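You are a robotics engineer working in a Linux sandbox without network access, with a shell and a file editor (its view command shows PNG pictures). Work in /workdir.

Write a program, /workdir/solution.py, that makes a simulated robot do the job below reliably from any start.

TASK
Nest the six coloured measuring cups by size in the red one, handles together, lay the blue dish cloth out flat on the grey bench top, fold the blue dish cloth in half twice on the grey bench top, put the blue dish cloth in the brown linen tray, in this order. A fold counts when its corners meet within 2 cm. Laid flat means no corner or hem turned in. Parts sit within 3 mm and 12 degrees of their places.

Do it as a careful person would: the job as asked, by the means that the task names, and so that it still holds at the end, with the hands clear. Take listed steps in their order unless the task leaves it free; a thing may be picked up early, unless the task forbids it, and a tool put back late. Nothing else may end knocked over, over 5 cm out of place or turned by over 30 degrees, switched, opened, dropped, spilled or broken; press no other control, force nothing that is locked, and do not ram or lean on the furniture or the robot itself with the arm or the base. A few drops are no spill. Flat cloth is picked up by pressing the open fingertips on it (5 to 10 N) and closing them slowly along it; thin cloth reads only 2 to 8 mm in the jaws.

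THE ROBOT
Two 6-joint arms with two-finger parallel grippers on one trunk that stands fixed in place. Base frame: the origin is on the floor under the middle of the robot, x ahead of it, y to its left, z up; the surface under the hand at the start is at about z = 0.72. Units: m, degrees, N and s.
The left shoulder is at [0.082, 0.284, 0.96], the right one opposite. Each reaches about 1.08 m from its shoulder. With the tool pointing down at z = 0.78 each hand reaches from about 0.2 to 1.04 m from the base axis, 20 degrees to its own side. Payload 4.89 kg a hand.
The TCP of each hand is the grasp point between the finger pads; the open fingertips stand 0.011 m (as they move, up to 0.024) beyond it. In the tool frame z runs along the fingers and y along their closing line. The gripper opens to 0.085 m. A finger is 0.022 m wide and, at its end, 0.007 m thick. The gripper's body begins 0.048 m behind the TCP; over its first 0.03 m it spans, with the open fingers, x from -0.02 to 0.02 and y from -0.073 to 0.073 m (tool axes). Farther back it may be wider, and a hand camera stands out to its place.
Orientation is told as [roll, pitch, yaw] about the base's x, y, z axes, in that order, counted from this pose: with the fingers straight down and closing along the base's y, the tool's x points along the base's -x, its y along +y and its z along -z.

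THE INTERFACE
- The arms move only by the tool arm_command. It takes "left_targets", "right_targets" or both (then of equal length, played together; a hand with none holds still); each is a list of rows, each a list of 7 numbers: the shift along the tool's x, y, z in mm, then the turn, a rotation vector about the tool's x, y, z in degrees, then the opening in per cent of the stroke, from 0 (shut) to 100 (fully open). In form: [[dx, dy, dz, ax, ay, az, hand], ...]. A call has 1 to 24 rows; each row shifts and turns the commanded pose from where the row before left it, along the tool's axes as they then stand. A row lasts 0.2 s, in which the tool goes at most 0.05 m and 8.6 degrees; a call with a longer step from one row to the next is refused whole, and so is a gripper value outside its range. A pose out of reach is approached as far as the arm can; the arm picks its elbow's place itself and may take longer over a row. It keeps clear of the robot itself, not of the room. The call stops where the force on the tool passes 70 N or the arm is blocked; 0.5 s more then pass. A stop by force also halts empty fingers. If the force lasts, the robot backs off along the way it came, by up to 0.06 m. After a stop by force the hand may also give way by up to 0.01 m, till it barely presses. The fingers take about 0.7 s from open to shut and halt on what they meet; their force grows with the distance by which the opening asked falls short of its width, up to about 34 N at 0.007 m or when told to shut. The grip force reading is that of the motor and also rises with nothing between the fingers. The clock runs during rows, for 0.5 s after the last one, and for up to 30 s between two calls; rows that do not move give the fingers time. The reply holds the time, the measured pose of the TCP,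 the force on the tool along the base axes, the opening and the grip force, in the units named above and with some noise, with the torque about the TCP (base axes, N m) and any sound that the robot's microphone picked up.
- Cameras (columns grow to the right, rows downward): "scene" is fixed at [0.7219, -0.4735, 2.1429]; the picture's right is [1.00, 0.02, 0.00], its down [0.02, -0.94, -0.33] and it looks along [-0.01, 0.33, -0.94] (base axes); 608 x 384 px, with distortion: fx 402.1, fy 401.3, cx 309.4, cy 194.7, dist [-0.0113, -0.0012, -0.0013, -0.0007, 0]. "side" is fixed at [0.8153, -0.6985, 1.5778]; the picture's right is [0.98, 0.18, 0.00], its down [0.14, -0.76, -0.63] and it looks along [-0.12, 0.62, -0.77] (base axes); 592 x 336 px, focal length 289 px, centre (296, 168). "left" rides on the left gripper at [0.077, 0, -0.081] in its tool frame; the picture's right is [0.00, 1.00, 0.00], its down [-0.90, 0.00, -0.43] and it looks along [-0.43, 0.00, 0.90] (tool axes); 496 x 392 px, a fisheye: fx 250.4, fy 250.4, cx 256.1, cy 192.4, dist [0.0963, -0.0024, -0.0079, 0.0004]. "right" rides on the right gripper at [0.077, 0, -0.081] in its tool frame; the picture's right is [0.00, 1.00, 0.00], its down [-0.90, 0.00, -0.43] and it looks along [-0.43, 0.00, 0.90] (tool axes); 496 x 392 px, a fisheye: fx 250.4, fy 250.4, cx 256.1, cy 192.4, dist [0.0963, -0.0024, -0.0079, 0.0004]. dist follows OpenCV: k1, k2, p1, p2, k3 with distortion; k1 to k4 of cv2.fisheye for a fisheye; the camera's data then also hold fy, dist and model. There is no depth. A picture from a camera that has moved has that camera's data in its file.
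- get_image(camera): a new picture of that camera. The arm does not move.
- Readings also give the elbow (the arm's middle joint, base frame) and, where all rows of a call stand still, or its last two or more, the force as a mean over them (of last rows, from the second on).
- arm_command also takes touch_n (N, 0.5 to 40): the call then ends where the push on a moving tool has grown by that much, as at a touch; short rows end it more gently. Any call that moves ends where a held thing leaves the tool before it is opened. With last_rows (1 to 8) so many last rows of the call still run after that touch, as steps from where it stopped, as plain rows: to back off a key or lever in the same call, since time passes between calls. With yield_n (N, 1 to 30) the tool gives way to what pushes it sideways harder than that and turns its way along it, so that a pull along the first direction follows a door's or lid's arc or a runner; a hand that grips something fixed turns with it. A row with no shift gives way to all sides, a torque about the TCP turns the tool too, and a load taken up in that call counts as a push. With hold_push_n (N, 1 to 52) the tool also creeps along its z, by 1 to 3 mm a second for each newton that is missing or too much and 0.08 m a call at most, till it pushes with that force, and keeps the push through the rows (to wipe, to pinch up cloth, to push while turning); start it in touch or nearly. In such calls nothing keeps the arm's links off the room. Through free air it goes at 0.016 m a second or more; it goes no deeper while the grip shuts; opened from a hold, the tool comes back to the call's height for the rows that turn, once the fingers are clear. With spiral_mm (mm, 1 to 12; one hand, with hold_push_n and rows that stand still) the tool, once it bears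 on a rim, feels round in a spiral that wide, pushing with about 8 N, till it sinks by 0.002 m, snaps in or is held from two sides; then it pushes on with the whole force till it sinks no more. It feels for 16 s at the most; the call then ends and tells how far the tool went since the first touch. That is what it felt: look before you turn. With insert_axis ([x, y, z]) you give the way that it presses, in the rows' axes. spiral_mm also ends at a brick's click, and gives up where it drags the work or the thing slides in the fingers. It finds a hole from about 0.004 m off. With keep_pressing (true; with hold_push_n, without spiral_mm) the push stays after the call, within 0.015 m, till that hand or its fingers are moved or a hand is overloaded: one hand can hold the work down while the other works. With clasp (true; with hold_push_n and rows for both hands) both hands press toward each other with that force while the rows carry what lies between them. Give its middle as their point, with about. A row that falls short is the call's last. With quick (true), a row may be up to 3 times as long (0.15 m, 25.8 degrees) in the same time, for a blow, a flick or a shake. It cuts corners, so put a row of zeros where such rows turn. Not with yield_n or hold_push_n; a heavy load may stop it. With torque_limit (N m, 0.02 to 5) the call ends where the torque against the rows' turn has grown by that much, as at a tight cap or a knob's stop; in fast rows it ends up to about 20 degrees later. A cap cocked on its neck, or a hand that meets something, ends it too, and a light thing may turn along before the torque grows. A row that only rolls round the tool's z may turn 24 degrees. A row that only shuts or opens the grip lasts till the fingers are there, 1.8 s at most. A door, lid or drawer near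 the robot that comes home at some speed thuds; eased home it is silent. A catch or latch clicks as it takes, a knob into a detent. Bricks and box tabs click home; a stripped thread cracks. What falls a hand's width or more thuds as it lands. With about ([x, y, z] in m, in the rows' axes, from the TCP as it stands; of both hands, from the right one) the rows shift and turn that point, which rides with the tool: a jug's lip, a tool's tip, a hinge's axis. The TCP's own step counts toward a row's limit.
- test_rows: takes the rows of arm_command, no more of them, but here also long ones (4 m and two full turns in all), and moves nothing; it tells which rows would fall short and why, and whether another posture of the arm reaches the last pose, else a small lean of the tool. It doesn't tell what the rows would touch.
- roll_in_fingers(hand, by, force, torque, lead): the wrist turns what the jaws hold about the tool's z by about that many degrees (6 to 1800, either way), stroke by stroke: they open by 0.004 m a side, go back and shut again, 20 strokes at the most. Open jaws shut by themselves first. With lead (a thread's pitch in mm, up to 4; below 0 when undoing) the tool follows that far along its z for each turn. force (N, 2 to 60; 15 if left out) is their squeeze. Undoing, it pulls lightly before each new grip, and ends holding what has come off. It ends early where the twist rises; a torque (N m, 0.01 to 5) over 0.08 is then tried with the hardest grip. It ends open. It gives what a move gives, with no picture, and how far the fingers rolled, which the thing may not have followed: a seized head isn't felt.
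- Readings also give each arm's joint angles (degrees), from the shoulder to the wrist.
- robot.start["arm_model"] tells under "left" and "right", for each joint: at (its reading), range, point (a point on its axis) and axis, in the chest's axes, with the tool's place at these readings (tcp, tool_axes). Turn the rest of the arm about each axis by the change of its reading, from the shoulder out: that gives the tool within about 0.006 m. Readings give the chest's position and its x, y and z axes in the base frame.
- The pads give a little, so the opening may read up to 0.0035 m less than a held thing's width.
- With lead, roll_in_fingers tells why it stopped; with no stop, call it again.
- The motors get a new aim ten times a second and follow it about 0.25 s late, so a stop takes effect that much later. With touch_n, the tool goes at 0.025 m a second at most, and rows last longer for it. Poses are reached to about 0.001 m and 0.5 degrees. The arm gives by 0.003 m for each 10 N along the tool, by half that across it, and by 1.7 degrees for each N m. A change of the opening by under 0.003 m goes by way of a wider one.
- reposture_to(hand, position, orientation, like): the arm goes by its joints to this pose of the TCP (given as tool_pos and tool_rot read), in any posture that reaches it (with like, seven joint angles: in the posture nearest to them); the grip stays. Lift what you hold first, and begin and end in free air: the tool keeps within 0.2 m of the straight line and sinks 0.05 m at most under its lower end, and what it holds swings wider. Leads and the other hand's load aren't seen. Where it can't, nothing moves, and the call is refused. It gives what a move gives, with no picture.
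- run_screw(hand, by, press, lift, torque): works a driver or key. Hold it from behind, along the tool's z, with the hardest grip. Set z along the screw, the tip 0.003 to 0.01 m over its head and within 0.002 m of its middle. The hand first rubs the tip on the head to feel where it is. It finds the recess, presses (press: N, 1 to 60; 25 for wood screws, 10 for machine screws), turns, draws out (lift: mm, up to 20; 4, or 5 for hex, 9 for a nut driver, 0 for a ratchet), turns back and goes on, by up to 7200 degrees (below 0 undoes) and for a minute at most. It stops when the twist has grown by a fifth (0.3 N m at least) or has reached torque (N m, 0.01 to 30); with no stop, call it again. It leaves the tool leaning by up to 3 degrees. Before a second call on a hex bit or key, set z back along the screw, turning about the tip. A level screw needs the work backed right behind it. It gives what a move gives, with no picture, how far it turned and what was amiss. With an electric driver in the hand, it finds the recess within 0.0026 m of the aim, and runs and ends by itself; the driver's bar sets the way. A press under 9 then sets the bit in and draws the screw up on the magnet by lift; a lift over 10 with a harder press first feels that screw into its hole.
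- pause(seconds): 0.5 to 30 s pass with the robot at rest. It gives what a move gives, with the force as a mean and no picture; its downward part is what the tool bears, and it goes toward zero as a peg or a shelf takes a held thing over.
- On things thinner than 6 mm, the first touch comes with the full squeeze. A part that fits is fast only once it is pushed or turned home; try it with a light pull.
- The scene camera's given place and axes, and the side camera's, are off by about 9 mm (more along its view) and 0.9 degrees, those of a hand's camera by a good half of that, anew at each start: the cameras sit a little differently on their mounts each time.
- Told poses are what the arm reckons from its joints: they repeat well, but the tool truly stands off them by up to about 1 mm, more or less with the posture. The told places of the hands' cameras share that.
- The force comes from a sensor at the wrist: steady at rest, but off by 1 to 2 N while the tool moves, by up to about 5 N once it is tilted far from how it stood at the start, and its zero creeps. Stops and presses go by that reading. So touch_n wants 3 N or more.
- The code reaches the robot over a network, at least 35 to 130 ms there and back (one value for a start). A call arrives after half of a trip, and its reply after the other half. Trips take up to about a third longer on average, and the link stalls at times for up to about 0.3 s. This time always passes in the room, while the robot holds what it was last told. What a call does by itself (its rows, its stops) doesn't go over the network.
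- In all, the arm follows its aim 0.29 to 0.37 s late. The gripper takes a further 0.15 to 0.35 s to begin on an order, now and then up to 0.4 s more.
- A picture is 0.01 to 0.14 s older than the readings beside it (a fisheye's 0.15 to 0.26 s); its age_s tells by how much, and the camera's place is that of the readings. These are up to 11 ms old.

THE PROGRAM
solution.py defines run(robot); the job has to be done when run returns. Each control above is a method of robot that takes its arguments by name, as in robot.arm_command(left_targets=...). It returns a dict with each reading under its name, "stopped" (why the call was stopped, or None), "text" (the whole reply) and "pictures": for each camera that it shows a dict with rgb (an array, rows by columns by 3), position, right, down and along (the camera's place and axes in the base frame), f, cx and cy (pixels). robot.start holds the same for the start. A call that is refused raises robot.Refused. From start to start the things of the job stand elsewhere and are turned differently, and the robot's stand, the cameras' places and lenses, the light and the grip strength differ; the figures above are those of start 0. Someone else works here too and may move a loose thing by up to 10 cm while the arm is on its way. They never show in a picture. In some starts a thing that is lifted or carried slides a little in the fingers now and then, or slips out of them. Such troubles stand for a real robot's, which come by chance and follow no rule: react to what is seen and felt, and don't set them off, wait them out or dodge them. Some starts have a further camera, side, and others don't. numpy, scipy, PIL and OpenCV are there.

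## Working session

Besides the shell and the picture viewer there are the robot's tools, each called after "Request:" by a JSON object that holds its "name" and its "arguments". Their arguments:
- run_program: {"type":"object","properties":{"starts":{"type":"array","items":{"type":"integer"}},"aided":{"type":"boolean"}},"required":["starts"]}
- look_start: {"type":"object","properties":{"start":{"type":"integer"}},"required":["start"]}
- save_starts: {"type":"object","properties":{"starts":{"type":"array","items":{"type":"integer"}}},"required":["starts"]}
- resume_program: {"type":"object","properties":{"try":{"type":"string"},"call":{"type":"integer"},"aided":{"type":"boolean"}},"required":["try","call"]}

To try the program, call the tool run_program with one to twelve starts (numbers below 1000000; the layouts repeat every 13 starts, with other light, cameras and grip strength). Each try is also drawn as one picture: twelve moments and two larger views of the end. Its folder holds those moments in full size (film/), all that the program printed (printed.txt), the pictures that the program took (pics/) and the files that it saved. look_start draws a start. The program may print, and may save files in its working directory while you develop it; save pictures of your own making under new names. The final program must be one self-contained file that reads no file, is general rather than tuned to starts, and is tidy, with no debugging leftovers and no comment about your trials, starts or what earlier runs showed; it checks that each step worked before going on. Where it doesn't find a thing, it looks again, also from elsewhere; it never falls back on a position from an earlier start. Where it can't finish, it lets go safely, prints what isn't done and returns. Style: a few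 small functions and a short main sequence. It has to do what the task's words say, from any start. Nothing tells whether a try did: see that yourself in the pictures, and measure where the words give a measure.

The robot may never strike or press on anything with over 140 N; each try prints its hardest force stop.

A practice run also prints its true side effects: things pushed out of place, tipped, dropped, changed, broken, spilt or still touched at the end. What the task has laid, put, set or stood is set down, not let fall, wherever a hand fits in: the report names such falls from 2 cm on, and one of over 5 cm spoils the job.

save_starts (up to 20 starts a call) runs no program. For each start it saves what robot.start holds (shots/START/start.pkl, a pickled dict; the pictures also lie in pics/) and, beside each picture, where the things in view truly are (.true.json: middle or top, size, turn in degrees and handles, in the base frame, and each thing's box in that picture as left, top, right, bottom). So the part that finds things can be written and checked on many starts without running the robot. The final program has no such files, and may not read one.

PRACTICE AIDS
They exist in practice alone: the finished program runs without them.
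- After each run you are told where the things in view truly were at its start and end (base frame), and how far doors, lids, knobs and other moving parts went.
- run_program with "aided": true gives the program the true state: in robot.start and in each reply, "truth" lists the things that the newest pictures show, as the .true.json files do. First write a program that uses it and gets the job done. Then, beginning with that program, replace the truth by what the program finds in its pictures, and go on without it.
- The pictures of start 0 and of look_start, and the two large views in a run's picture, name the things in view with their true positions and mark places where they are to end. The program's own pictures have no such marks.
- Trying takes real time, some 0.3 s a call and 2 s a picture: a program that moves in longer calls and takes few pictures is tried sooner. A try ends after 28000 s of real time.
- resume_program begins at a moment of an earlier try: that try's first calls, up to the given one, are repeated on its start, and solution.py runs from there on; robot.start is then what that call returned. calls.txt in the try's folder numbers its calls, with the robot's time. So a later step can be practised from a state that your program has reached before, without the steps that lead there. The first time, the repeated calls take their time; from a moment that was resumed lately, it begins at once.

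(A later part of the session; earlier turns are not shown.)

```bash
cd /workdir && cat src/cloth_see.py src/flat.py
```

```text
SIDE = 0.333                           # the cloth's side
PERIOD = 0.0393                        # of its stripes; the one along a hem is white, the opposite one blue
CELL = 0.002                           # grain of the top views
HEM_STEP = 0.015
Spot = namedtuple("Spot", "pos hems kind fit")         # on the cloth's outline; hems: along the stripes, then across them


def stripes(across):
    """How blue the cloth is at this distance from the hem that has a blue stripe."""
    return np.clip((0.0128 - np.abs((across + 0.0042 + PERIOD / 2) % PERIOD - PERIOD / 2)) / 0.004 + 0.5, 0, 1)


def blueness(rgb):
    """From 0 to 1 for each pixel: how much it has the blue of the cloth."""
    logs = np.log(rgb.astype(np.float32) + 6)
    logs -= np.median(logs[::4, ::4].reshape(-1, 3) - logs[::4, ::4, 1].reshape(-1, 1), axis=0)
    tint = np.minimum(logs[..., 2] - logs[..., 0], 3.0 * (logs[..., 1] - logs[..., 0]))
    return np.clip((cv2.GaussianBlur(tint, (0, 0), 0.5) - 0.15) / 0.42, 0, 1)


def disc(radius):
    size = 2 * int(round(radius / CELL)) + 1
    return cv2.getStructuringElement(cv2.MORPH_ELLIPSE, (size, size))


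class TopView:
    """The cloth as seen from straight above, on a grid round a point of the bench."""

    def __init__(self, view, middle, reach=0.32):
        count = int(reach / CELL)
        self.origin = np.asarray(middle, float) - [count * CELL, count * CELL, 0]
        self.points = self.place(np.stack(np.mgrid[:2 * count + 1, :2 * count + 1], -1))
        blue = view.sample(self.points, blueness(view.rgb))
        solid = cv2.morphologyEx((blue > 0.6).astype(np.uint8), cv2.MORPH_OPEN, np.ones((2, 2), np.uint8))
        labels, count = ndimage.label(cv2.morphologyEx(solid, cv2.MORPH_CLOSE, disc(0.014)))
        sizes = np.bincount(labels.ravel(), minlength=2)[1:]
        self.mask = ndimage.binary_fill_holes(labels == 1 + sizes.argmax())
        self.blue = blue * cv2.dilate(self.mask.astype(np.uint8), disc(0.024))
        self.soft = cv2.GaussianBlur(self.blue, (0, 0), 0.6)
        self.area = self.mask.sum() * CELL ** 2
        self.body = self.points[self.mask]

    def place(self, cells):
        cells = np.asarray(cells, float)
        return self.origin + np.concatenate([cells * CELL, np.zeros_like(cells[..., :1])], -1)

    def at(self, points, image):
        return value_at(image, (np.asarray(points) - self.origin)[..., 1::-1] / CELL)


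def weave(along, across, kind):
    """How blue the flat cloth is at these distances from the two hems of a corner."""
    inside = ramp(np.minimum(along, SIDE - along), 0.004) * ramp(np.minimum(across, SIDE - across), 0.004)
    return inside * stripes(SIDE - across if kind else across)


def corner_window(along, across):
    near = (np.minimum(along, across) > -0.028) & (np.maximum(along, across) < 0.075) & (along + across < 0.095)
    return near * (0.4 + (np.hypot(along, across) < 0.04))


def fit_patch(top, spot, run, window):
    """Fits a spot that lies this far along and across the stripes from its corner; a fit of 1 is perfect."""
    along, across = np.meshgrid(*[np.arange(-0.027, 0.075, CELL)] * 2)
    weight = window(along, across)
    along, across, weight = (v[weight > 0] for v in (along, across, weight))
    blue = weave(along + run[0], across + run[1], spot.kind)

    def misfit(x):
        first, second = spot.hems @ turn(UP, -np.degrees(x[2]))
        return top.at(spot.pos + level(x) + along[:, None] * first + across[:, None] * second, top.soft) - blue

    x, left = solve(misfit, np.zeros(3), 0.5, (np.zeros(3), np.array([150.0, 150.0, 1.0])), rounds=6)
    return Spot(spot.pos + level(x), spot.hems @ turn(UP, -np.degrees(x[2])), spot.kind,
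                1 - np.average(left ** 2, weights=weight) / 0.25)


def trace_hem(top, corner, hem):
    """Follows one hem from a corner for as long as it lies open on the bench; gives (length, spot) pairs."""
    def window(*offsets):
        return (np.abs(offsets[hem]) < 0.02) * (np.abs(offsets[1 - hem] - 0.014) < 0.03)

    spot, trace, misses = corner, [], 0
    for length in np.arange(HEM_STEP, SIDE - 0.01, HEM_STEP):
        ahead = spot._replace(pos=spot.pos + HEM_STEP * spot.hems[hem])
        spot = fit_patch(top, ahead, np.eye(2)[hem] * length, window)
        if spot.fit > 0.84 and spot.hems[hem] @ ahead.hems[hem] > 0.96:
            trace.append((length, spot))
            misses = 0
        elif (misses := misses + 1) > 2:
            break
        else:
            spot = ahead
    return trace


def find_corners(top, least=0.8):
    """The corners that lie open on the bench, best first."""
    rows, cols = np.nonzero(top.mask)
    padded = np.pad(top.blue, 60)[rows.min():rows.max() + 121, cols.min():cols.max() + 121][::2, ::2]
    offsets = np.stack(np.mgrid[-22:23, -22:23], -1) * 2 * CELL
    scores, guesses = [], []
    for angle, kind, side in itertools.product(range(0, 360, 6), (0, 1), (90, -90)):
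        hems = np.array([heading(angle), heading(angle + side)])
        along, across = np.moveaxis(offsets @ hems[:, :2].T, 2, 0)
        blue, weight = weave(along, across, kind).astype(np.float32), corner_window(along, across).astype(np.float32)
        error = (cv2.matchTemplate(padded ** 2, weight, cv2.TM_CCORR) + np.sum(weight * blue ** 2)
                 - 2 * cv2.matchTemplate(padded, weight * blue, cv2.TM_CCORR))
        scores.append(1 - error / weight.sum() / 0.25)
        guesses.append((hems, kind, 0))
    best, which = np.max(scores, axis=0), np.argmax(scores, axis=0)
    peaks = np.argwhere((best == ndimage.maximum_filter(best, 9)) & (best > least - 0.15))
    rough = [Spot(top.place(2 * cell + [rows.min() - 16, cols.min() - 16]), *guesses[which[tuple(cell)]]) for cell in peaks]
    corners = []
    for corner in sorted((fit_patch(top, spot, (0, 0), corner_window) for spot in rough), key=lambda c: -c.fit):
        if corner.fit > least and all(np.linalg.norm(corner.pos - c.pos) > 0.05 for c in corners):
            corners.append(corner)
    return corners


def find_tips(top):
    """The points where the cloth's outline sticks out, as (place, direction into the cloth, bluntness)."""
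    outline = max(cv2.findContours(top.mask.astype(np.uint8), cv2.RETR_EXTERNAL, cv2.CHAIN_APPROX_NONE)[0], key=len)
    cells = outline[:, 0, ::-1]
    window = disc(0.05).astype(np.float32)
    cover = cv2.filter2D(top.mask.astype(np.float32), -1, window / window.sum())[cells[:, 0], cells[:, 1]]
    tips = []
    for i in np.argsort(cover):
        place = top.place(cells[i])
        if cover[i] < 0.52 and all(np.linalg.norm(place - tip[0]) > 0.06 for tip in tips):
            near = top.body[np.linalg.norm(top.body - place, axis=1) < 0.055]
            tips.append((place, unit(near.mean(axis=0) - place), cover[i]))
    return tips


def closer_corner(view, corner):
    """A corner as a close look shows it, or None."""
    def window(along, across):
        return (np.minimum(along, across) > -0.01) * (np.maximum(along, across) < 0.055) * (np.maximum(along, across) > 0.02)

    top = TopView(view, level(corner.pos) + (BENCH_Z + 0.002) * UP, 0.12)
    for spot in find_corners(top, 0.72) if top.area > 0.002 else []:
        if np.linalg.norm(spot.pos - corner.pos) < 0.04 and spot.hems.sum(axis=0) @ corner.hems.sum(axis=0) > 1.8:
            return fit_patch(top, spot, (0, 0), window)


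def see_corner(rig, bench, corner, neat=False):
    """A corner from close above, or None if neither of two looks shows it, and shows it neat if that is asked."""
    hand = bench.nearer_hand(corner.pos)
    for distance in (0.25, 0.3):
        view = rig.look(hand, corner.pos + 0.02 * corner.hems.sum(axis=0), distance)
        if (spot := closer_corner(view, corner)) and not (neat and dog_eared(view, spot)):
            return spot
        hand = other(hand) if abs(corner.pos[1]) < 0.1 else hand


def dog_eared(view, corner):
    """Whether the stripes break off where they run into a corner."""
    along, across = np.meshgrid(np.arange(0.005, 0.06, 0.001), np.arange(0.001, 0.034, 0.001))
    logs = np.log(cv2.GaussianBlur(view.rgb.astype(np.float32), (0, 0), 0.7) + 6)
    patch = view.sample(corner.pos + np.stack([along, across], -1) @ corner.hems, logs)
    plain = np.median(patch[:, 28:], axis=1, keepdims=True)
    change = np.min([np.linalg.norm(patch - np.roll(plain, k, axis=0), axis=2) for k in range(-3, 4)], axis=0)
    return np.count_nonzero(change[3:-3, :23] > 0.65) > 22


def quarter_points(view, corner):
    """The points of the open cloth in the quarter that has this corner. Its white is a little warmer than the bench's grey."""
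    points = corner.pos + np.stack(np.meshgrid(*[np.arange(-0.03, 0.17, 0.001)] * 2), -1) @ corner.hems
    logs = np.log(cv2.GaussianBlur(view.rgb.astype(np.float32), (0, 0), 0.8) + 6)
    warmth, blue = view.sample(points, logs[..., 0] - logs[..., 2]), view.sample(points, blueness(view.rgb)) > 0.5
    white = (np.abs(warmth - np.percentile(warmth[55:130, 55:130], 90)) < 0.028) & (ndimage.distance_transform_edt(~blue) < 14)
    light, square = view.sample(points, logs[..., 2]), np.ones((5, 5), np.uint8)
    cloth = ((blue | white) & (light > np.median(light[55:130, 55:130]) - 0.7)).astype(np.uint8)
    cloth = cv2.morphologyEx(cv2.morphologyEx(cloth, cv2.MORPH_CLOSE, square), cv2.MORPH_OPEN, square)
    labels = ndimage.label(cloth)[0]
    return points[labels == 1 + np.bincount(labels.ravel(), minlength=2)[1:].argmax()]


def see_cloth(rig, bench, aim):
    """A top view of the cloth, from over the place where it is expected or else from over where it shows."""
    detours = [bench.at(bench.edge + 0.2), bench.tray.middle, bench.at(bench.edge + 0.45), bench.cups]
    for _ in range(8):
        aim = level(aim) + (BENCH_Z + 0.001) * UP
        view = rig.look("right", aim - [0.02, 0, 0], 0.5)
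        top = TopView(view, aim)
        if top.area > 0.06 * SIDE ** 2:
            middle = (top.body.min(axis=0) + top.body.max(axis=0)) / 2
            if np.linalg.norm(middle - aim) < 0.09:
                bench.update(Colours(view))
                return top
            aim = middle
        elif detours:
            aim = detours.pop(0)
    raise Stuck("the cloth is nowhere in sight")


FLAP = 0.024                           # what is turned in by more than this is out of a stroke's reach
Fault = namedtuple("Fault", "pos inward depth")       # where the cloth's outline may be a fold, and how much is missing there


def box_corners(box):
    """The near left, near right, far right and far left corner of a box."""
    hems = [np.array([a * heading(box.yaw), b * heading(box.yaw + 90)]) for a, b in ((1, -1), (1, 1), (-1, 1), (-1, -1))]
    return [Spot(box.middle - np.array([box.depth, box.width]) / 2 @ both, both, None, 0) for both in hems]


def short_chords(body, box):
    """Both ends of the lines across the cloth that are too short."""
    for yaw, station in itertools.product((box.yaw, box.yaw + 90), np.linspace(-0.135, 0.135, 5)):
        along, across, _ = ((body - box.middle) @ turn(UP, yaw)).T
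        chord = along[np.abs(across - station) < 0.004]
        low, high = chord.min(initial=0), chord.max(initial=0)
        if high - low < SIDE - 0.0115:
            for end, way in ((low, 1), (high, -1)):
                yield Fault(box.middle + turn(UP, yaw) @ [end, station, 0], way * heading(yaw), SIDE - high + low)


def notch(view, body, corner):
    """How much is missing at a corner's tip. The bench may pass for white there, so the blue is measured as well."""
    depths = (body - corner.pos) @ unit(corner.hems.sum(axis=0))
    blue = value_at(blueness(view.rgb), view.pixels(body)) > 0.5
    return max(depths.min(initial=0.06), depths[blue].min(initial=0.06) - 0.0057 * (corner.kind != 0))


def survey(rig, bench, box):
    """Looks closely at the four quarters of the open cloth; gives its corners and the places where it may be turned in."""
    ring, tips, body = [], [], []
    for corner in box_corners(box):
        view = rig.look(bench.nearer_hand(corner.pos), corner.pos + 0.04 * corner.hems.sum(axis=0), 0.27)
        body.append(quarter_points(view, corner))
        corner = closer_corner(view, corner) or corner
        offsets, inward = (body[-1] - corner.pos) @ corner.hems.T, unit(corner.hems.sum(axis=0))
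        if corner.fit < 0.8:
            corner = corner._replace(pos=corner.pos + offsets[offsets.max(axis=1) < 0.065].min(axis=0, initial=0.03) @ corner.hems)
        depth = notch(view, body[-1], corner)
        ring.append(corner)
        tips.append(Fault(corner.pos + depth * inward, inward, max(depth, 0.01 * (corner.kind is None))))
    kinds = [corner.kind for corner in ring]
    least = 0.0075 if kinds.count(0) == kinds.count(1) == 2 else 0.005
    faults = list(short_chords(np.vstack(body), box)) + [tip for tip in tips if tip.depth > least]
    return ring, faults


def stroke_out(rig, bench, fault):
    """Pins the cloth with one finger and sweeps the other outward just above it, which turns back what stands up there."""
    pin, hand = fault.pos + (fault.depth + 0.02) * fault.inward, bench.nearer_hand(fault.pos)
    for stroke in np.minimum(2 * fault.depth + np.array([0.03, 0.018]), STROKE):
        for _, (_, rot, _) in pinch_axes(hand, Grip(pin, fault.inward, stroke, fault.inward), -45 * OUTWARD[hand], bench):
            rot = turn(np.cross(UP, fault.inward), 2.5) @ rot
            inner = rot[:, 1] * np.sign(rot[:, 1] @ fault.inward)
            path = [(tip_pose(pin - gap / 2 * inner, rot, gap), rot, gap) for gap in np.linspace(0.008, stroke, 13)]
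            rig.go(other(hand), PARK[other(hand)], down())
            come_down(rig, {hand: path[0]})
            rig.move({hand: STILL * 4 + jaws_first([(pos + 0.006 * UP, rot, gap) for pos, rot, gap in path])}, hold_push_n=5)
            return rig.move({hand: [shifted(rig, hand, 0.1 * UP)]})


def turn_over(rig, bench, ring):
    """Bites the near hem at the bench's edge and lays the cloth out with its other face up."""
    hem = bench.at(bench.edge - OVERHANG)
    slide_end(rig, *end_of(ring[:2]), hem, 0.06)
    lay_over(rig, bench, take_end(rig, hem, 0, HEM_SPAN, IN))


def lies_open(top, least):
    box = outline_box(top)
    return top.area > least * SIDE ** 2 and box.filled > 0.87 and max(box.depth, box.width) < SIDE + 0.035


def stripes_ahead(top):
    """Whether the stripes run away from the robot. The second crease then lies along them, and holds the layers best in a tow."""
    return np.abs(np.diff(top.soft, axis=1)).sum() > np.abs(np.diff(top.soft, axis=0)).sum()


def wants_side(top):
    """Whether the open cloth should be hung by a side: to let a flap there trail and unroll, or to turn its stripes ahead."""
    box = outline_box(top)
    narrower = box.depth - box.width - (0.008 if stripes_ahead(top) else -0.008)
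    return narrower > 0 if abs(narrower) > 0.022 else not stripes_ahead(top)


def touch_up(rig, bench, top):
    """Strokes out what is turned in, on either face of the open cloth; gives its corners if that makes it flat."""
    left, turns = np.inf, 0
    for _ in range(16):
        box = outline_box(top)
        if top.body[:, 0].min() < bench.edge + 0.016:
            slide_end(rig, *end_of(box_corners(box)[:1:-1]), bench.at(bench.edge + SIDE + 0.03), -0.06)
        else:
            ring, faults = survey(rig, bench, box)
            depths = [fault.depth for fault in faults]
            if max(depths, default=0) < (0.0095 if left < np.inf else 0.001):
                return ring
            if any(fault.depth > FLAP and abs(fault.inward[1]) > 0.9 for fault in faults):
                return None
            if sum(depths) < 0.75 * left and max(depths) < FLAP:
                left = sum(depths)
                for fault in sorted(faults, key=lambda fault: -fault.pos[1]):
                    stroke_out(rig, bench, fault)
            elif turns < 3 and ring[0].fit * ring[1].fit > 0.7:
                left, turns = np.inf, turns + 1
                turn_over(rig, bench, ring)
            else:
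                return None
        top = see_cloth(rig, bench, bench.at(bench.edge + 0.2))
        if not lies_open(top, 0.8):
            return None


def lay_flat(rig, bench):
    """Hangs and lays the cloth, by ever better holds, till it lies flat; gives its corners."""
    missed, released, hem, best = [], [], None, 0
    for _ in range(24):
        top = see_cloth(rig, bench, bench.at(bench.edge + 0.22))
        sideways = wants_side(top) if lies_open(top, 0.8 if hem is None else 0.93) else None
        if stripes_ahead(top) and not sideways and lies_open(top, 0.935 if top.area > 1.02 * best else 0.8):
            if ring := touch_up(rig, bench, top):
                return ring
            top, best, sideways = see_cloth(rig, bench, bench.at(bench.edge + 0.22)), 0, True
        best = max(best, top.area)
        # A hem that has just been let go of may lie rolled over, and its fold then looks like the hem itself.
        corners = [c._replace(fit=c.fit - 0.05 * any(np.linalg.norm(c.pos - p) < 0.1 for p in released)) for c in find_corners(top)]
        holds = [*corner_holds(corners), *hem_holds(top, corners), *tip_holds(top, corners)]
        plan = choose_plan(holds, bench, missed, released, hem, sideways)
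        failed, released = open_further(rig, bench, plan) if plan else (fetch(rig, bench, top, missed), [])
        missed, hem = (missed + failed, hem) if failed else ([], plan and plan.hold.hem)
    raise Stuck("the cloth isn't laid flat")
```

```bash
cd /workdir && cat src/cloth_do.py src/bench.py
```

```text
# A pinch: where the fingers meet, the way from the outer to the inner finger, the gap to start from and, for a
# pinch that closes along a hem, the way that the cloth lies. A hold is two pinches with the cloth's length between.
Grip = namedtuple("Grip", "pos inward gap body")
Hold = namedtuple("Hold", "grips length worth hem")
ALONG, OUT, IN = 0, 1, -1              # two hands close along their line, or across it with the cameras out or in
CORNER_GAP, CORNER_INSET = 0.042, 0.012        # of a pinch at a corner: the opening, and how far inside the hems it starts
HEM_GAP, HEM_INSET = 0.044, 0.029              # of a pinch across a hem


def tip_pose(place, rot, gap):
    """The TCP's position with the fingertips' lowest edge at a place."""
    return place + 0.011 * abs(rot[2, 0]) * UP - tip_reach(gap) * rot[:, 2]


def reached(hand, place, rot, gap):
    """The waypoint that has the fingertips at a place, leaning forward as far as the arm needs."""
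    for angle in range(0, 61, 2):
        tilted = turn([0, 1, 0], -angle) @ rot
        if stretch(hand, tip_pose(place, tilted, gap), tilted) < FULL_STRETCH:
            break
    return tip_pose(place, tilted, gap), tilted, gap


def pair(middle, yaw, span, facing, lean=0.0, gap=0.0):
    """A waypoint for each hand, with the fingertips that far apart on a line across the heading yaw."""
    ahead, side = heading(yaw), heading(yaw + 90)
    splay = np.clip((0.22 - span) * 155, 0, 18) * abs(facing) * (span > 0)
    return {h: reached(h, middle + OUTWARD[h] * span / 2 * side,
                       turn(side, -lean) @ turn(ahead, -OUTWARD[h] * splay) @ down(yaw - 90 * OUTWARD[h] * facing), gap)
            for h in HANDS}


def swing(start, yaw, end, span, facing, lean=0.0, gap=0.0):
    """The waypoints that take a pair from start, where it is turned by yaw, to end, where it is square to the bench."""
    return [pair(start + (end - start) * t, yaw * (1 - t), span, facing, lean * t * t, gap)
            for t in np.linspace(0, 1, 3 + int(abs(yaw) / 12))]


def together(points, hands=HANDS):
    return {h: [p[h] for p in points] for h in hands}


def holding(rig):
    """The hands that are shut on something as thin as the cloth."""
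    return [h for h in HANDS if rig.gap[h] < 0.001 and 0.0006 < rig.width(h) < 0.022]


def shifted(rig, hand, shift):
    """The waypoint that far from where a hand is, leaned as far as the arm needs."""
    pos = rig.pos(hand) + shift
    return pos, leaned(hand, pos, rig.rot(hand)), None


def carry(rig, points, step, hands=HANDS):
    """Takes the cloth through these waypoints; tells whether the hands still have it."""
    return not rig.move(together(points, hands), step=step) and holding(rig) == list(hands)


def let_go(rig):
    """Opens the fingers and takes both hands up."""
    rig.move({h: [(None, None, HEM_GAP), *STILL, shifted(rig, h, 0.09 * UP)] for h in HANDS}, step=0.03)


def corner_grip(corner, hem):
    along, body = corner.hems[hem], corner.hems[1 - hem]
    return Grip(corner.pos + CORNER_GAP * along + CORNER_INSET * (along + body), along, CORNER_GAP, body)


def edge_grip(place, inward):
    return Grip(place + HEM_INSET * inward, inward, HEM_GAP, None)


def start_of(grip):
    """Where a pinch begins: a corner is drawn in towards the inner finger, which stays in place."""
    return grip.pos - grip.inward * grip.gap / 2 * (grip.body is not None)


def corner_holds(corners):
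    """Holds on two corners that are the ends of one hem."""
    for (a, b), hem in itertools.product(itertools.combinations(corners, 2), (0, 1)):
        way, span = unit(b.pos - a.pos), np.linalg.norm(b.pos - a.pos)
        if (0.27 < span < SIDE + 0.015 and min(a.hems[hem] @ way, -b.hems[hem] @ way) > 0.8
                and a.hems[1 - hem] @ b.hems[1 - hem] > 0.5 and (a.kind == b.kind) == (hem == 0)):
            yield Hold((corner_grip(a, hem), corner_grip(b, hem)), SIDE - 2 * (CORNER_INSET + CORNER_GAP) + 0.015,
                       4 + 10 * (min(a.fit, 0.95) + min(b.fit, 0.95) - 1.9) + 25 * min(span - 0.315, 0), None)


def hem_holds(top, corners):
    """Holds on a corner and on a place farther along one of its hems."""
    for corner, hem in itertools.product(corners, (0, 1)):
        first = edge_grip(corner.pos + (HEM_INSET - 0.015) * corner.hems[hem], corner.hems[1 - hem])
        for length, spot in trace_hem(top, corner, hem):
            yield Hold((first, edge_grip(spot.pos, spot.hems[1 - hem])), min(length - 0.02, 0.28),
                       1.2 + 6 * np.linalg.norm(spot.pos - corner.pos) + 14 * min(corner.fit - 0.95, 0), hem)


def tip_holds(top, corners):
    """Holds on two places where the outline sticks out."""
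    tips = [(edge_grip(place, inward), 1.05 - bluntness) for place, inward, bluntness in find_tips(top)]
    tips += [(edge_grip(c.pos, unit(c.hems.sum(axis=0))), c.fit) for c in corners]
    for (a, first), (b, second) in itertools.combinations(tips, 2):
        span = np.linalg.norm(a.pos - b.pos)
        yield Hold((a, b), 0.28, (first + second) / 2 + 3 * min(span, 0.24) - 4 * max(span - SIDE, 0), None)


def pinch_axes(hand, grip, yaw, bench):
    """The tool axes near a yaw with which a hand can make this pinch, the most upright first."""
    rot = down(yaw + wrap(2 * (bearing(grip.inward) + 90 - yaw)) / 2)
    for lean in (0, 8, -8, 16, -16, 24, -24):
        tilted = turn(grip.inward, lean) @ rot
        pos = tip_pose(start_of(grip), tilted, grip.gap)
        if reaches(hand, pos + 0.04 * UP, tilted) and bench.room(pos, tilted, grip.gap) > 0:
            yield abs(lean), (pos, tilted, grip.gap)


def plan_pinches(grips, yaw, facing, bench):
    """The poses from which both hands make their pinches, or None if they can't."""
    options = [list(pinch_axes(h, grips[h], yaw - 60 * OUTWARD[h] * facing, bench)) for h in HANDS]
    for left, right in sorted(itertools.product(*options), key=lambda both: both[0][0] + both[1][0]):
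        poses = {"left": left[1], "right": right[1]}
        if room_between(poses) > 0.004:
            return poses


Plan = namedtuple("Plan", "hold grips poses middle yaw span facing away")


def choose_plan(holds, bench, missed, released, last_hem, sideways):
    """The most promising hold that the arms can take: at a side or not, as asked, and unlike the last and those that missed."""
    ways = []
    for hold in holds:
        for left, right in itertools.permutations(hold.grips):
            yaw = wrap(bearing(left.pos - right.pos) - 90)
            behind = (left.inward + right.inward if left.body is None else left.body) @ heading(yaw) < 0
            again = (sum(np.linalg.norm(grip.pos - place) < 0.025 for grip in hold.grips for place in missed)
                     + all(any(np.linalg.norm(grip.pos - place) < 0.07 for place in released) for grip in hold.grips)
                     + (hold.hem is not None and hold.hem == last_hem))
            if abs(yaw) < 110 and np.linalg.norm(left.pos - right.pos) > 0.12:
                worth = hold.worth + 1.5 * (sideways == (abs(yaw) > 45)) + 0.3 * behind - abs(yaw) / 500 - 0.4 * again
                ways.append((worth, hold, left, right, yaw, behind))
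    for _, hold, left, right, yaw, behind in sorted(ways, key=lambda way: -way[0]):
        grips, facing = {"left": left, "right": right}, OUT if left.body is None else ALONG
        middle, span = (left.pos + right.pos) / 2, min(np.linalg.norm(left.pos - right.pos), hold.length)
        poses = plan_pinches(grips, yaw, facing, bench)
        if poses and all(room_between(lifted) > 0 and all(reaches(h, *lifted[h][:2]) for h in HANDS)
                         for lifted in swing(middle + 0.18 * UP, yaw, bench.at(middle[0], 0.3), span, facing)):
            return Plan(hold, grips, poses, middle, yaw, span, facing, behind or facing == OUT)


def come_down(rig, poses):
    """Brings the open fingertips from above to just over these poses."""
    high = {h: (pos + 0.12 * UP, leaned(h, pos + 0.12 * UP, rot), gap) for h, (pos, rot, gap) in poses.items()}
    rig.move(together([high, *[{h: (pos + z * UP, rot, gap) for h, (pos, rot, gap) in poses.items()} for z in (0.04, 0.006)]], poses))


def pinch(rig, shifts):
    """Presses the open fingertips on the cloth and closes them, shifting each hand that far; tells whether all caught it."""
    rig.move({h: STILL * 3 + [(rig.pos(h) + shift * i / 8, None, rig.gap[h] * max(7 - i, 0) / 8) for i in range(9)] + STILL * 2
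              for h, shift in shifts.items()}, hold_push_n=7)
    if holding(rig) == list(shifts):
        pressed = {h: [(rig.pos(h) + 0.004 * UP, None, None)] for h in shifts}
        rig.move({h: [shifted(rig, h, 0.05 * UP)] + STILL for h in shifts}, step=0.02)
        if holding(rig) == list(shifts):
            return True
        rig.move(pressed)
    return False


def turn_in(rig, middle, yaw, facing, gap):
    """Takes both hands high over a place, and turns them there like a pair with that yaw."""
    over = middle + 0.2 * UP
    rig.move(together(swing(over, yaw, over + 0.05 * UP, 0.3, facing, gap=gap)[::-1]))


def pull_taut(rig, span, most, ease):
    """Parts the hands until the cloth between them is taut; gives the distance to keep, which is that much less."""
    if span < most - 0.005:
        before = rig.pos("left")[1] - rig.pos("right")[1]
        stopped = rig.move({h: [(rig.pos(h) + [0, OUTWARD[h] * (most - span) / 2, 0], None, None)] for h in HANDS},
                           step=0.003, touch_n=3)
        span += rig.pos("left")[1] - rig.pos("right")[1] - before - ease * bool(stopped)
    return span


def spread_open(rig):
    """Opens the pinches while pressing lightly, so that the outer fingers smooth the corners out."""
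    gap, side = CORNER_GAP + 0.004, unit(level(rig.pos("left") - rig.pos("right")))
    rig.move({h: STILL * 2 + [(rig.pos(h) + side * OUTWARD[h] * gap / 2 * min((i - 1) / 6, 1), None, gap * min(i / 6, 1))
                              for i in range(1, 8)] for h in HANDS}, hold_push_n=6)
    rig.move({h: [shifted(rig, h, 0.09 * UP)] for h in HANDS})


def laying_path(plan, edge):
    """The x and height of the hands on the way from where the cloth hangs free to where it lies."""
    if plan.facing != ALONG:
        return [(edge + 0.08, 0.42), (edge - 0.05, 0.42), (edge - 0.05, 0.25), (edge + 0.12, 0.13), (edge + 0.39, 0.02)]
    if plan.away:
        far = max(edge + 0.335, 0.84)
        return [(edge + 0.05, 0.37), (edge - 0.04, 0.36), (edge - 0.04, 0.27), (edge + 0.12, 0.19), (far - 0.06, 0.05), (far, 0.006)]
    near = max(edge + 0.03, 0.5)
    return [(near + 0.38, 0.37), (near + 0.38, 0.34), (near + 0.08, 0.08), (near, 0.006)]


def haul(rig, bench):
    """Lets the cloth hang from the hand that has it, draws it out along the lane and lets it go."""
    for _ in range(3):
        if hands := holding(rig):
            rig.move({h: [shifted(rig, h, 0.1 * UP)] + ([] if h in hands else [(PARK[h], down(), HEM_GAP)]) for h in HANDS})
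            span = np.linalg.norm(rig.pos("left") - rig.pos("right")) * (len(hands) - 1)
            path = ((0.06, 0.46), (0.2, 0.2), (0.46, 0.02))
            if carry(rig, [pair(bench.at(bench.edge + x, height), 0, span, OUT) for x, height in path], 0.04, hands):
                break
    let_go(rig)


def lay(rig, bench, plan):
    """Spans the pinched cloth between the hands, lets it hang and lays it along the lane; tells whether they kept it."""
    aside = (0.28 - plan.hold.length) / 2 * plan.facing * (1 if plan.grips["left"] is plan.hold.grips[0] else -1)
    path = [bench.at(*point) + [0, aside, 0] for point in laying_path(plan, bench.edge)]
    if not carry(rig, swing(plan.middle + 0.18 * UP, plan.yaw, path[0], plan.span - 0.005, plan.facing), 0.04):
        return False
    span = pull_taut(rig, plan.span - 0.005, plan.hold.length, 0.012)
    return holding(rig) == list(HANDS) and carry(rig, [pair(point, 0, span, plan.facing) for point in path[1:]], 0.035)


def open_further(rig, bench, plan):
    """Carries out a plan; gives the places where pinches missed and those where the cloth was let go."""
    turn_in(rig, plan.middle, plan.yaw, plan.facing, HEM_GAP)
    come_down(rig, plan.poses)
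    if pinch(rig, {h: grip.pos - start_of(grip) for h, grip in plan.grips.items()}) and not lay(rig, bench, plan):
        haul(rig, bench)
        return [], []
    missed = [grip.pos for h, grip in plan.grips.items() if h not in holding(rig)]
    released = [level(rig.pos(h) + 0.024 * rig.rot(h)[:, 2]) + BENCH_Z * UP for h in HANDS if not missed]
    spread_open(rig) if plan.facing == ALONG else let_go(rig)
    return missed, released


def fetch(rig, bench, top, missed):
    """Takes the cloth with one hand, by a tip or else by its middle, and hauls it into the lane; gives where that missed."""
    middle = top.body[np.linalg.norm(top.body - top.body.mean(axis=0), axis=1).argmin()]
    grips = [edge_grip(place, inward) for place, inward, _ in find_tips(top)] + [Grip(middle, heading(yaw), 0.07, None) for yaw in (0, 90)]
    grips.sort(key=lambda grip: sum(np.linalg.norm(grip.pos - place) < 0.025 for place in missed))
    for grip, hand in itertools.product(grips, HANDS[::-1]):
        for _, pose in pinch_axes(hand, grip, -60 * OUTWARD[hand], bench):
            rig.move({h: [(PARK[h], down(), HEM_GAP)] for h in HANDS})
            come_down(rig, {hand: pose})
            caught = pinch(rig, {hand: np.zeros(3)})
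            haul(rig, bench)
            return [] if caught else [grip.pos]
    raise Stuck("the cloth lies where no hand gets at it")


BENCH_Z, EDGE_TRIM = 0.72, 0.005
TRAY_SIDE, TRAY_WALL, TRAY_FLOOR = 0.22, 0.03, 0.005
BOARD_HALF, BOARD_HEIGHT = 0.17, 0.012
Tray = namedtuple("Tray", "middle yaw")


def bench_grid(xs, ys, height=0.0, cell=0.002):
    x, y = np.meshgrid(np.arange(*xs, cell), np.arange(*ys, cell), indexing="ij")
    return np.stack([x, y, np.full(x.shape, BENCH_Z + height)], axis=-1)


def find_edge(colours, low, high):
    """The x of the bench top's near edge, between these two, or None: a sharp step between grey bands, all along the picture."""
    _, y, height = colours.view.pos - BENCH_Z * UP
    grid = bench_grid((low, high), (y - height / 2, y + height / 2), cell=height / 250)
    strips = np.log(cv2.blur(colours.view.sample(grid, colours.rgb), (15, 1)) + 1)
    grey = ndimage.minimum_filter1d(colours.view.sample(grid, (colours.vivid < 0.25).astype(np.float32)), 21, axis=0)
    bands = ndimage.median_filter(strips, (9, 1, 1))
    sharp = np.linalg.norm(strips[9:-5] - strips[5:-9], axis=2)
    lasting = np.linalg.norm(bands[14:] - bands[:-14], axis=2)
    clear = np.percentile(np.minimum(sharp, 1.2 * lasting) * grey[7:-7], 45, axis=1)
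    return grid[7 + clear.argmax(), 0, 0] + EDGE_TRIM if clear.max() > 0.04 else None


def wooden_patches(colours, edge, height):
    """The brown patches on the bench, each as its points at that height."""
    grid = bench_grid((edge + 0.01, edge + 0.62), (-0.68, 0.55), height)
    brown = colours.view.sample(grid, colours.like(25, 26, 0.22).astype(np.float32)) > 0.5
    labels, count = ndimage.label(ndimage.binary_fill_holes(cv2.morphologyEx(brown.astype(np.uint8), cv2.MORPH_OPEN, np.ones((3, 3)))))
    return [grid[labels == label] for label in np.nonzero(np.bincount(labels.ravel()) > 4000)[0] if label]


def find_tray(colours, edge, limit):
    """The tray by its rim, right of y = limit, or None. The far sides count: the near ones show with their wall."""
    for points in sorted(wooden_patches(colours, edge, TRAY_WALL), key=lambda patch: patch[:, 1].mean()):
        _, sides, angle = cv2.minAreaRect(points[:, :2].astype(np.float32))
        if points[:, 1].mean() < limit and all(-0.015 < side - TRAY_SIDE < 0.035 for side in sides):
            yaw = wrap(4 * angle) / 4
            middle = (BENCH_Z + TRAY_FLOOR) * UP
            for axis in (heading(yaw), heading(yaw + 90)):
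                low, high = np.min(points @ axis), np.max(points @ axis)
                share = ramp(colours.view.pos @ axis - (low + high) / 2, 0.3)
                middle = middle + axis * (share * (low + TRAY_SIDE / 2) + (1 - share) * (high - TRAY_SIDE / 2))
            return Tray(middle, yaw)


def find_board(colours, edge, tray):
    """The middle of the board's side that faces the tray, or None."""
    for points in wooden_patches(colours, edge, 0):
        xs = np.unique(points[:, 0])
        if points[:, 1].min() > tray.middle[1] + TRAY_SIDE and xs[-1] - xs[0] > 1.8 * BOARD_HALF:
            ys = np.array([points[points[:, 0] == x, 1].min() for x in xs])
            return np.array([xs[0] + BOARD_HALF, np.percentile(ys, 25), BENCH_Z])


class Bench:
    """The bench top's near edge, the tray, and the lane for the cloth between the tray and the cups' board."""

    def __init__(self, rig):
        self.edge = self.tray = self.board = self.nest = None
        for aim in ((0.47, -0.15), (0.56, -0.08), (0.51, 0.0), (0.6, -0.2), (0.45, -0.3), (0.7, -0.1)):
            colours = Colours(rig.look("right", np.array([*aim, BENCH_Z]), 0.5))
            if not self.edge and (rough := find_edge(colours, 0.28, 0.68)):
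                closer = Colours(rig.look("right", np.array([rough + 0.02, -0.05, BENCH_Z]), 0.24))
                self.edge = find_edge(closer, rough - 0.03, rough + 0.035)
            elif self.edge and self.update(colours):
                return
        raise Stuck("the bench, its board and the tray can't be made out")

    def update(self, colours):
        """Takes over what this picture shows of the tray and the board; tells whether both are known."""
        self.tray = find_tray(colours, self.edge, 0 if self.board is None else self.board[1] - 0.1) or self.tray
        board = self.tray and find_board(colours, self.edge, self.tray)
        self.board = self.board if board is None else board
        return self.board is not None

    @property
    def cups(self):
        return self.board + [0.04, 0.2, 0.04]

    @property
    def lane(self):
        turned = np.radians(self.tray.yaw)
        return (self.board[1] + self.tray.middle[1] + TRAY_SIDE / 2 * (np.cos(turned) + abs(np.sin(turned)))) / 2

    def at(self, x, height=0.0):
        return np.array([x, self.lane, BENCH_Z + height])

    def nearer_hand(self, place):
        return HANDS[int(place[1] < self.lane)]

    def room(self, pos, rot, gap):
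        """How clear a hand that closes at this pose is of the tray's wall, the cups and their board, and of the near edge."""
        fingers = np.vstack([finger_points(pos, rot, opening) for opening in np.linspace(0, gap, 6)])
        balls = np.r_[np.c_[fingers, np.zeros(len(fingers))], np.c_[pos + HAND_BALLS[2:, :3] @ rot.T, HAND_BALLS[2:, 3]]]
        off = np.abs((balls[:, :3] - self.tray.middle) @ turn(UP, self.tray.yaw))[:, :2].max(axis=1)
        tray = np.maximum(np.abs(off - TRAY_SIDE / 2 + 0.004) - 0.004, balls[:, 2] - BENCH_Z - TRAY_WALL)
        x, y, z = (balls[:, :3] - self.board).T
        board = np.max([np.abs(x) - BOARD_HALF, -y, z - BOARD_HEIGHT], axis=0)
        things = np.min([tray, board, cup_distance(self.nest, balls[:, :3])], axis=0) - 0.005
        return min((things - balls[:, 3]).min(), fingers[::4, 0].min() - self.edge + 0.006)
```

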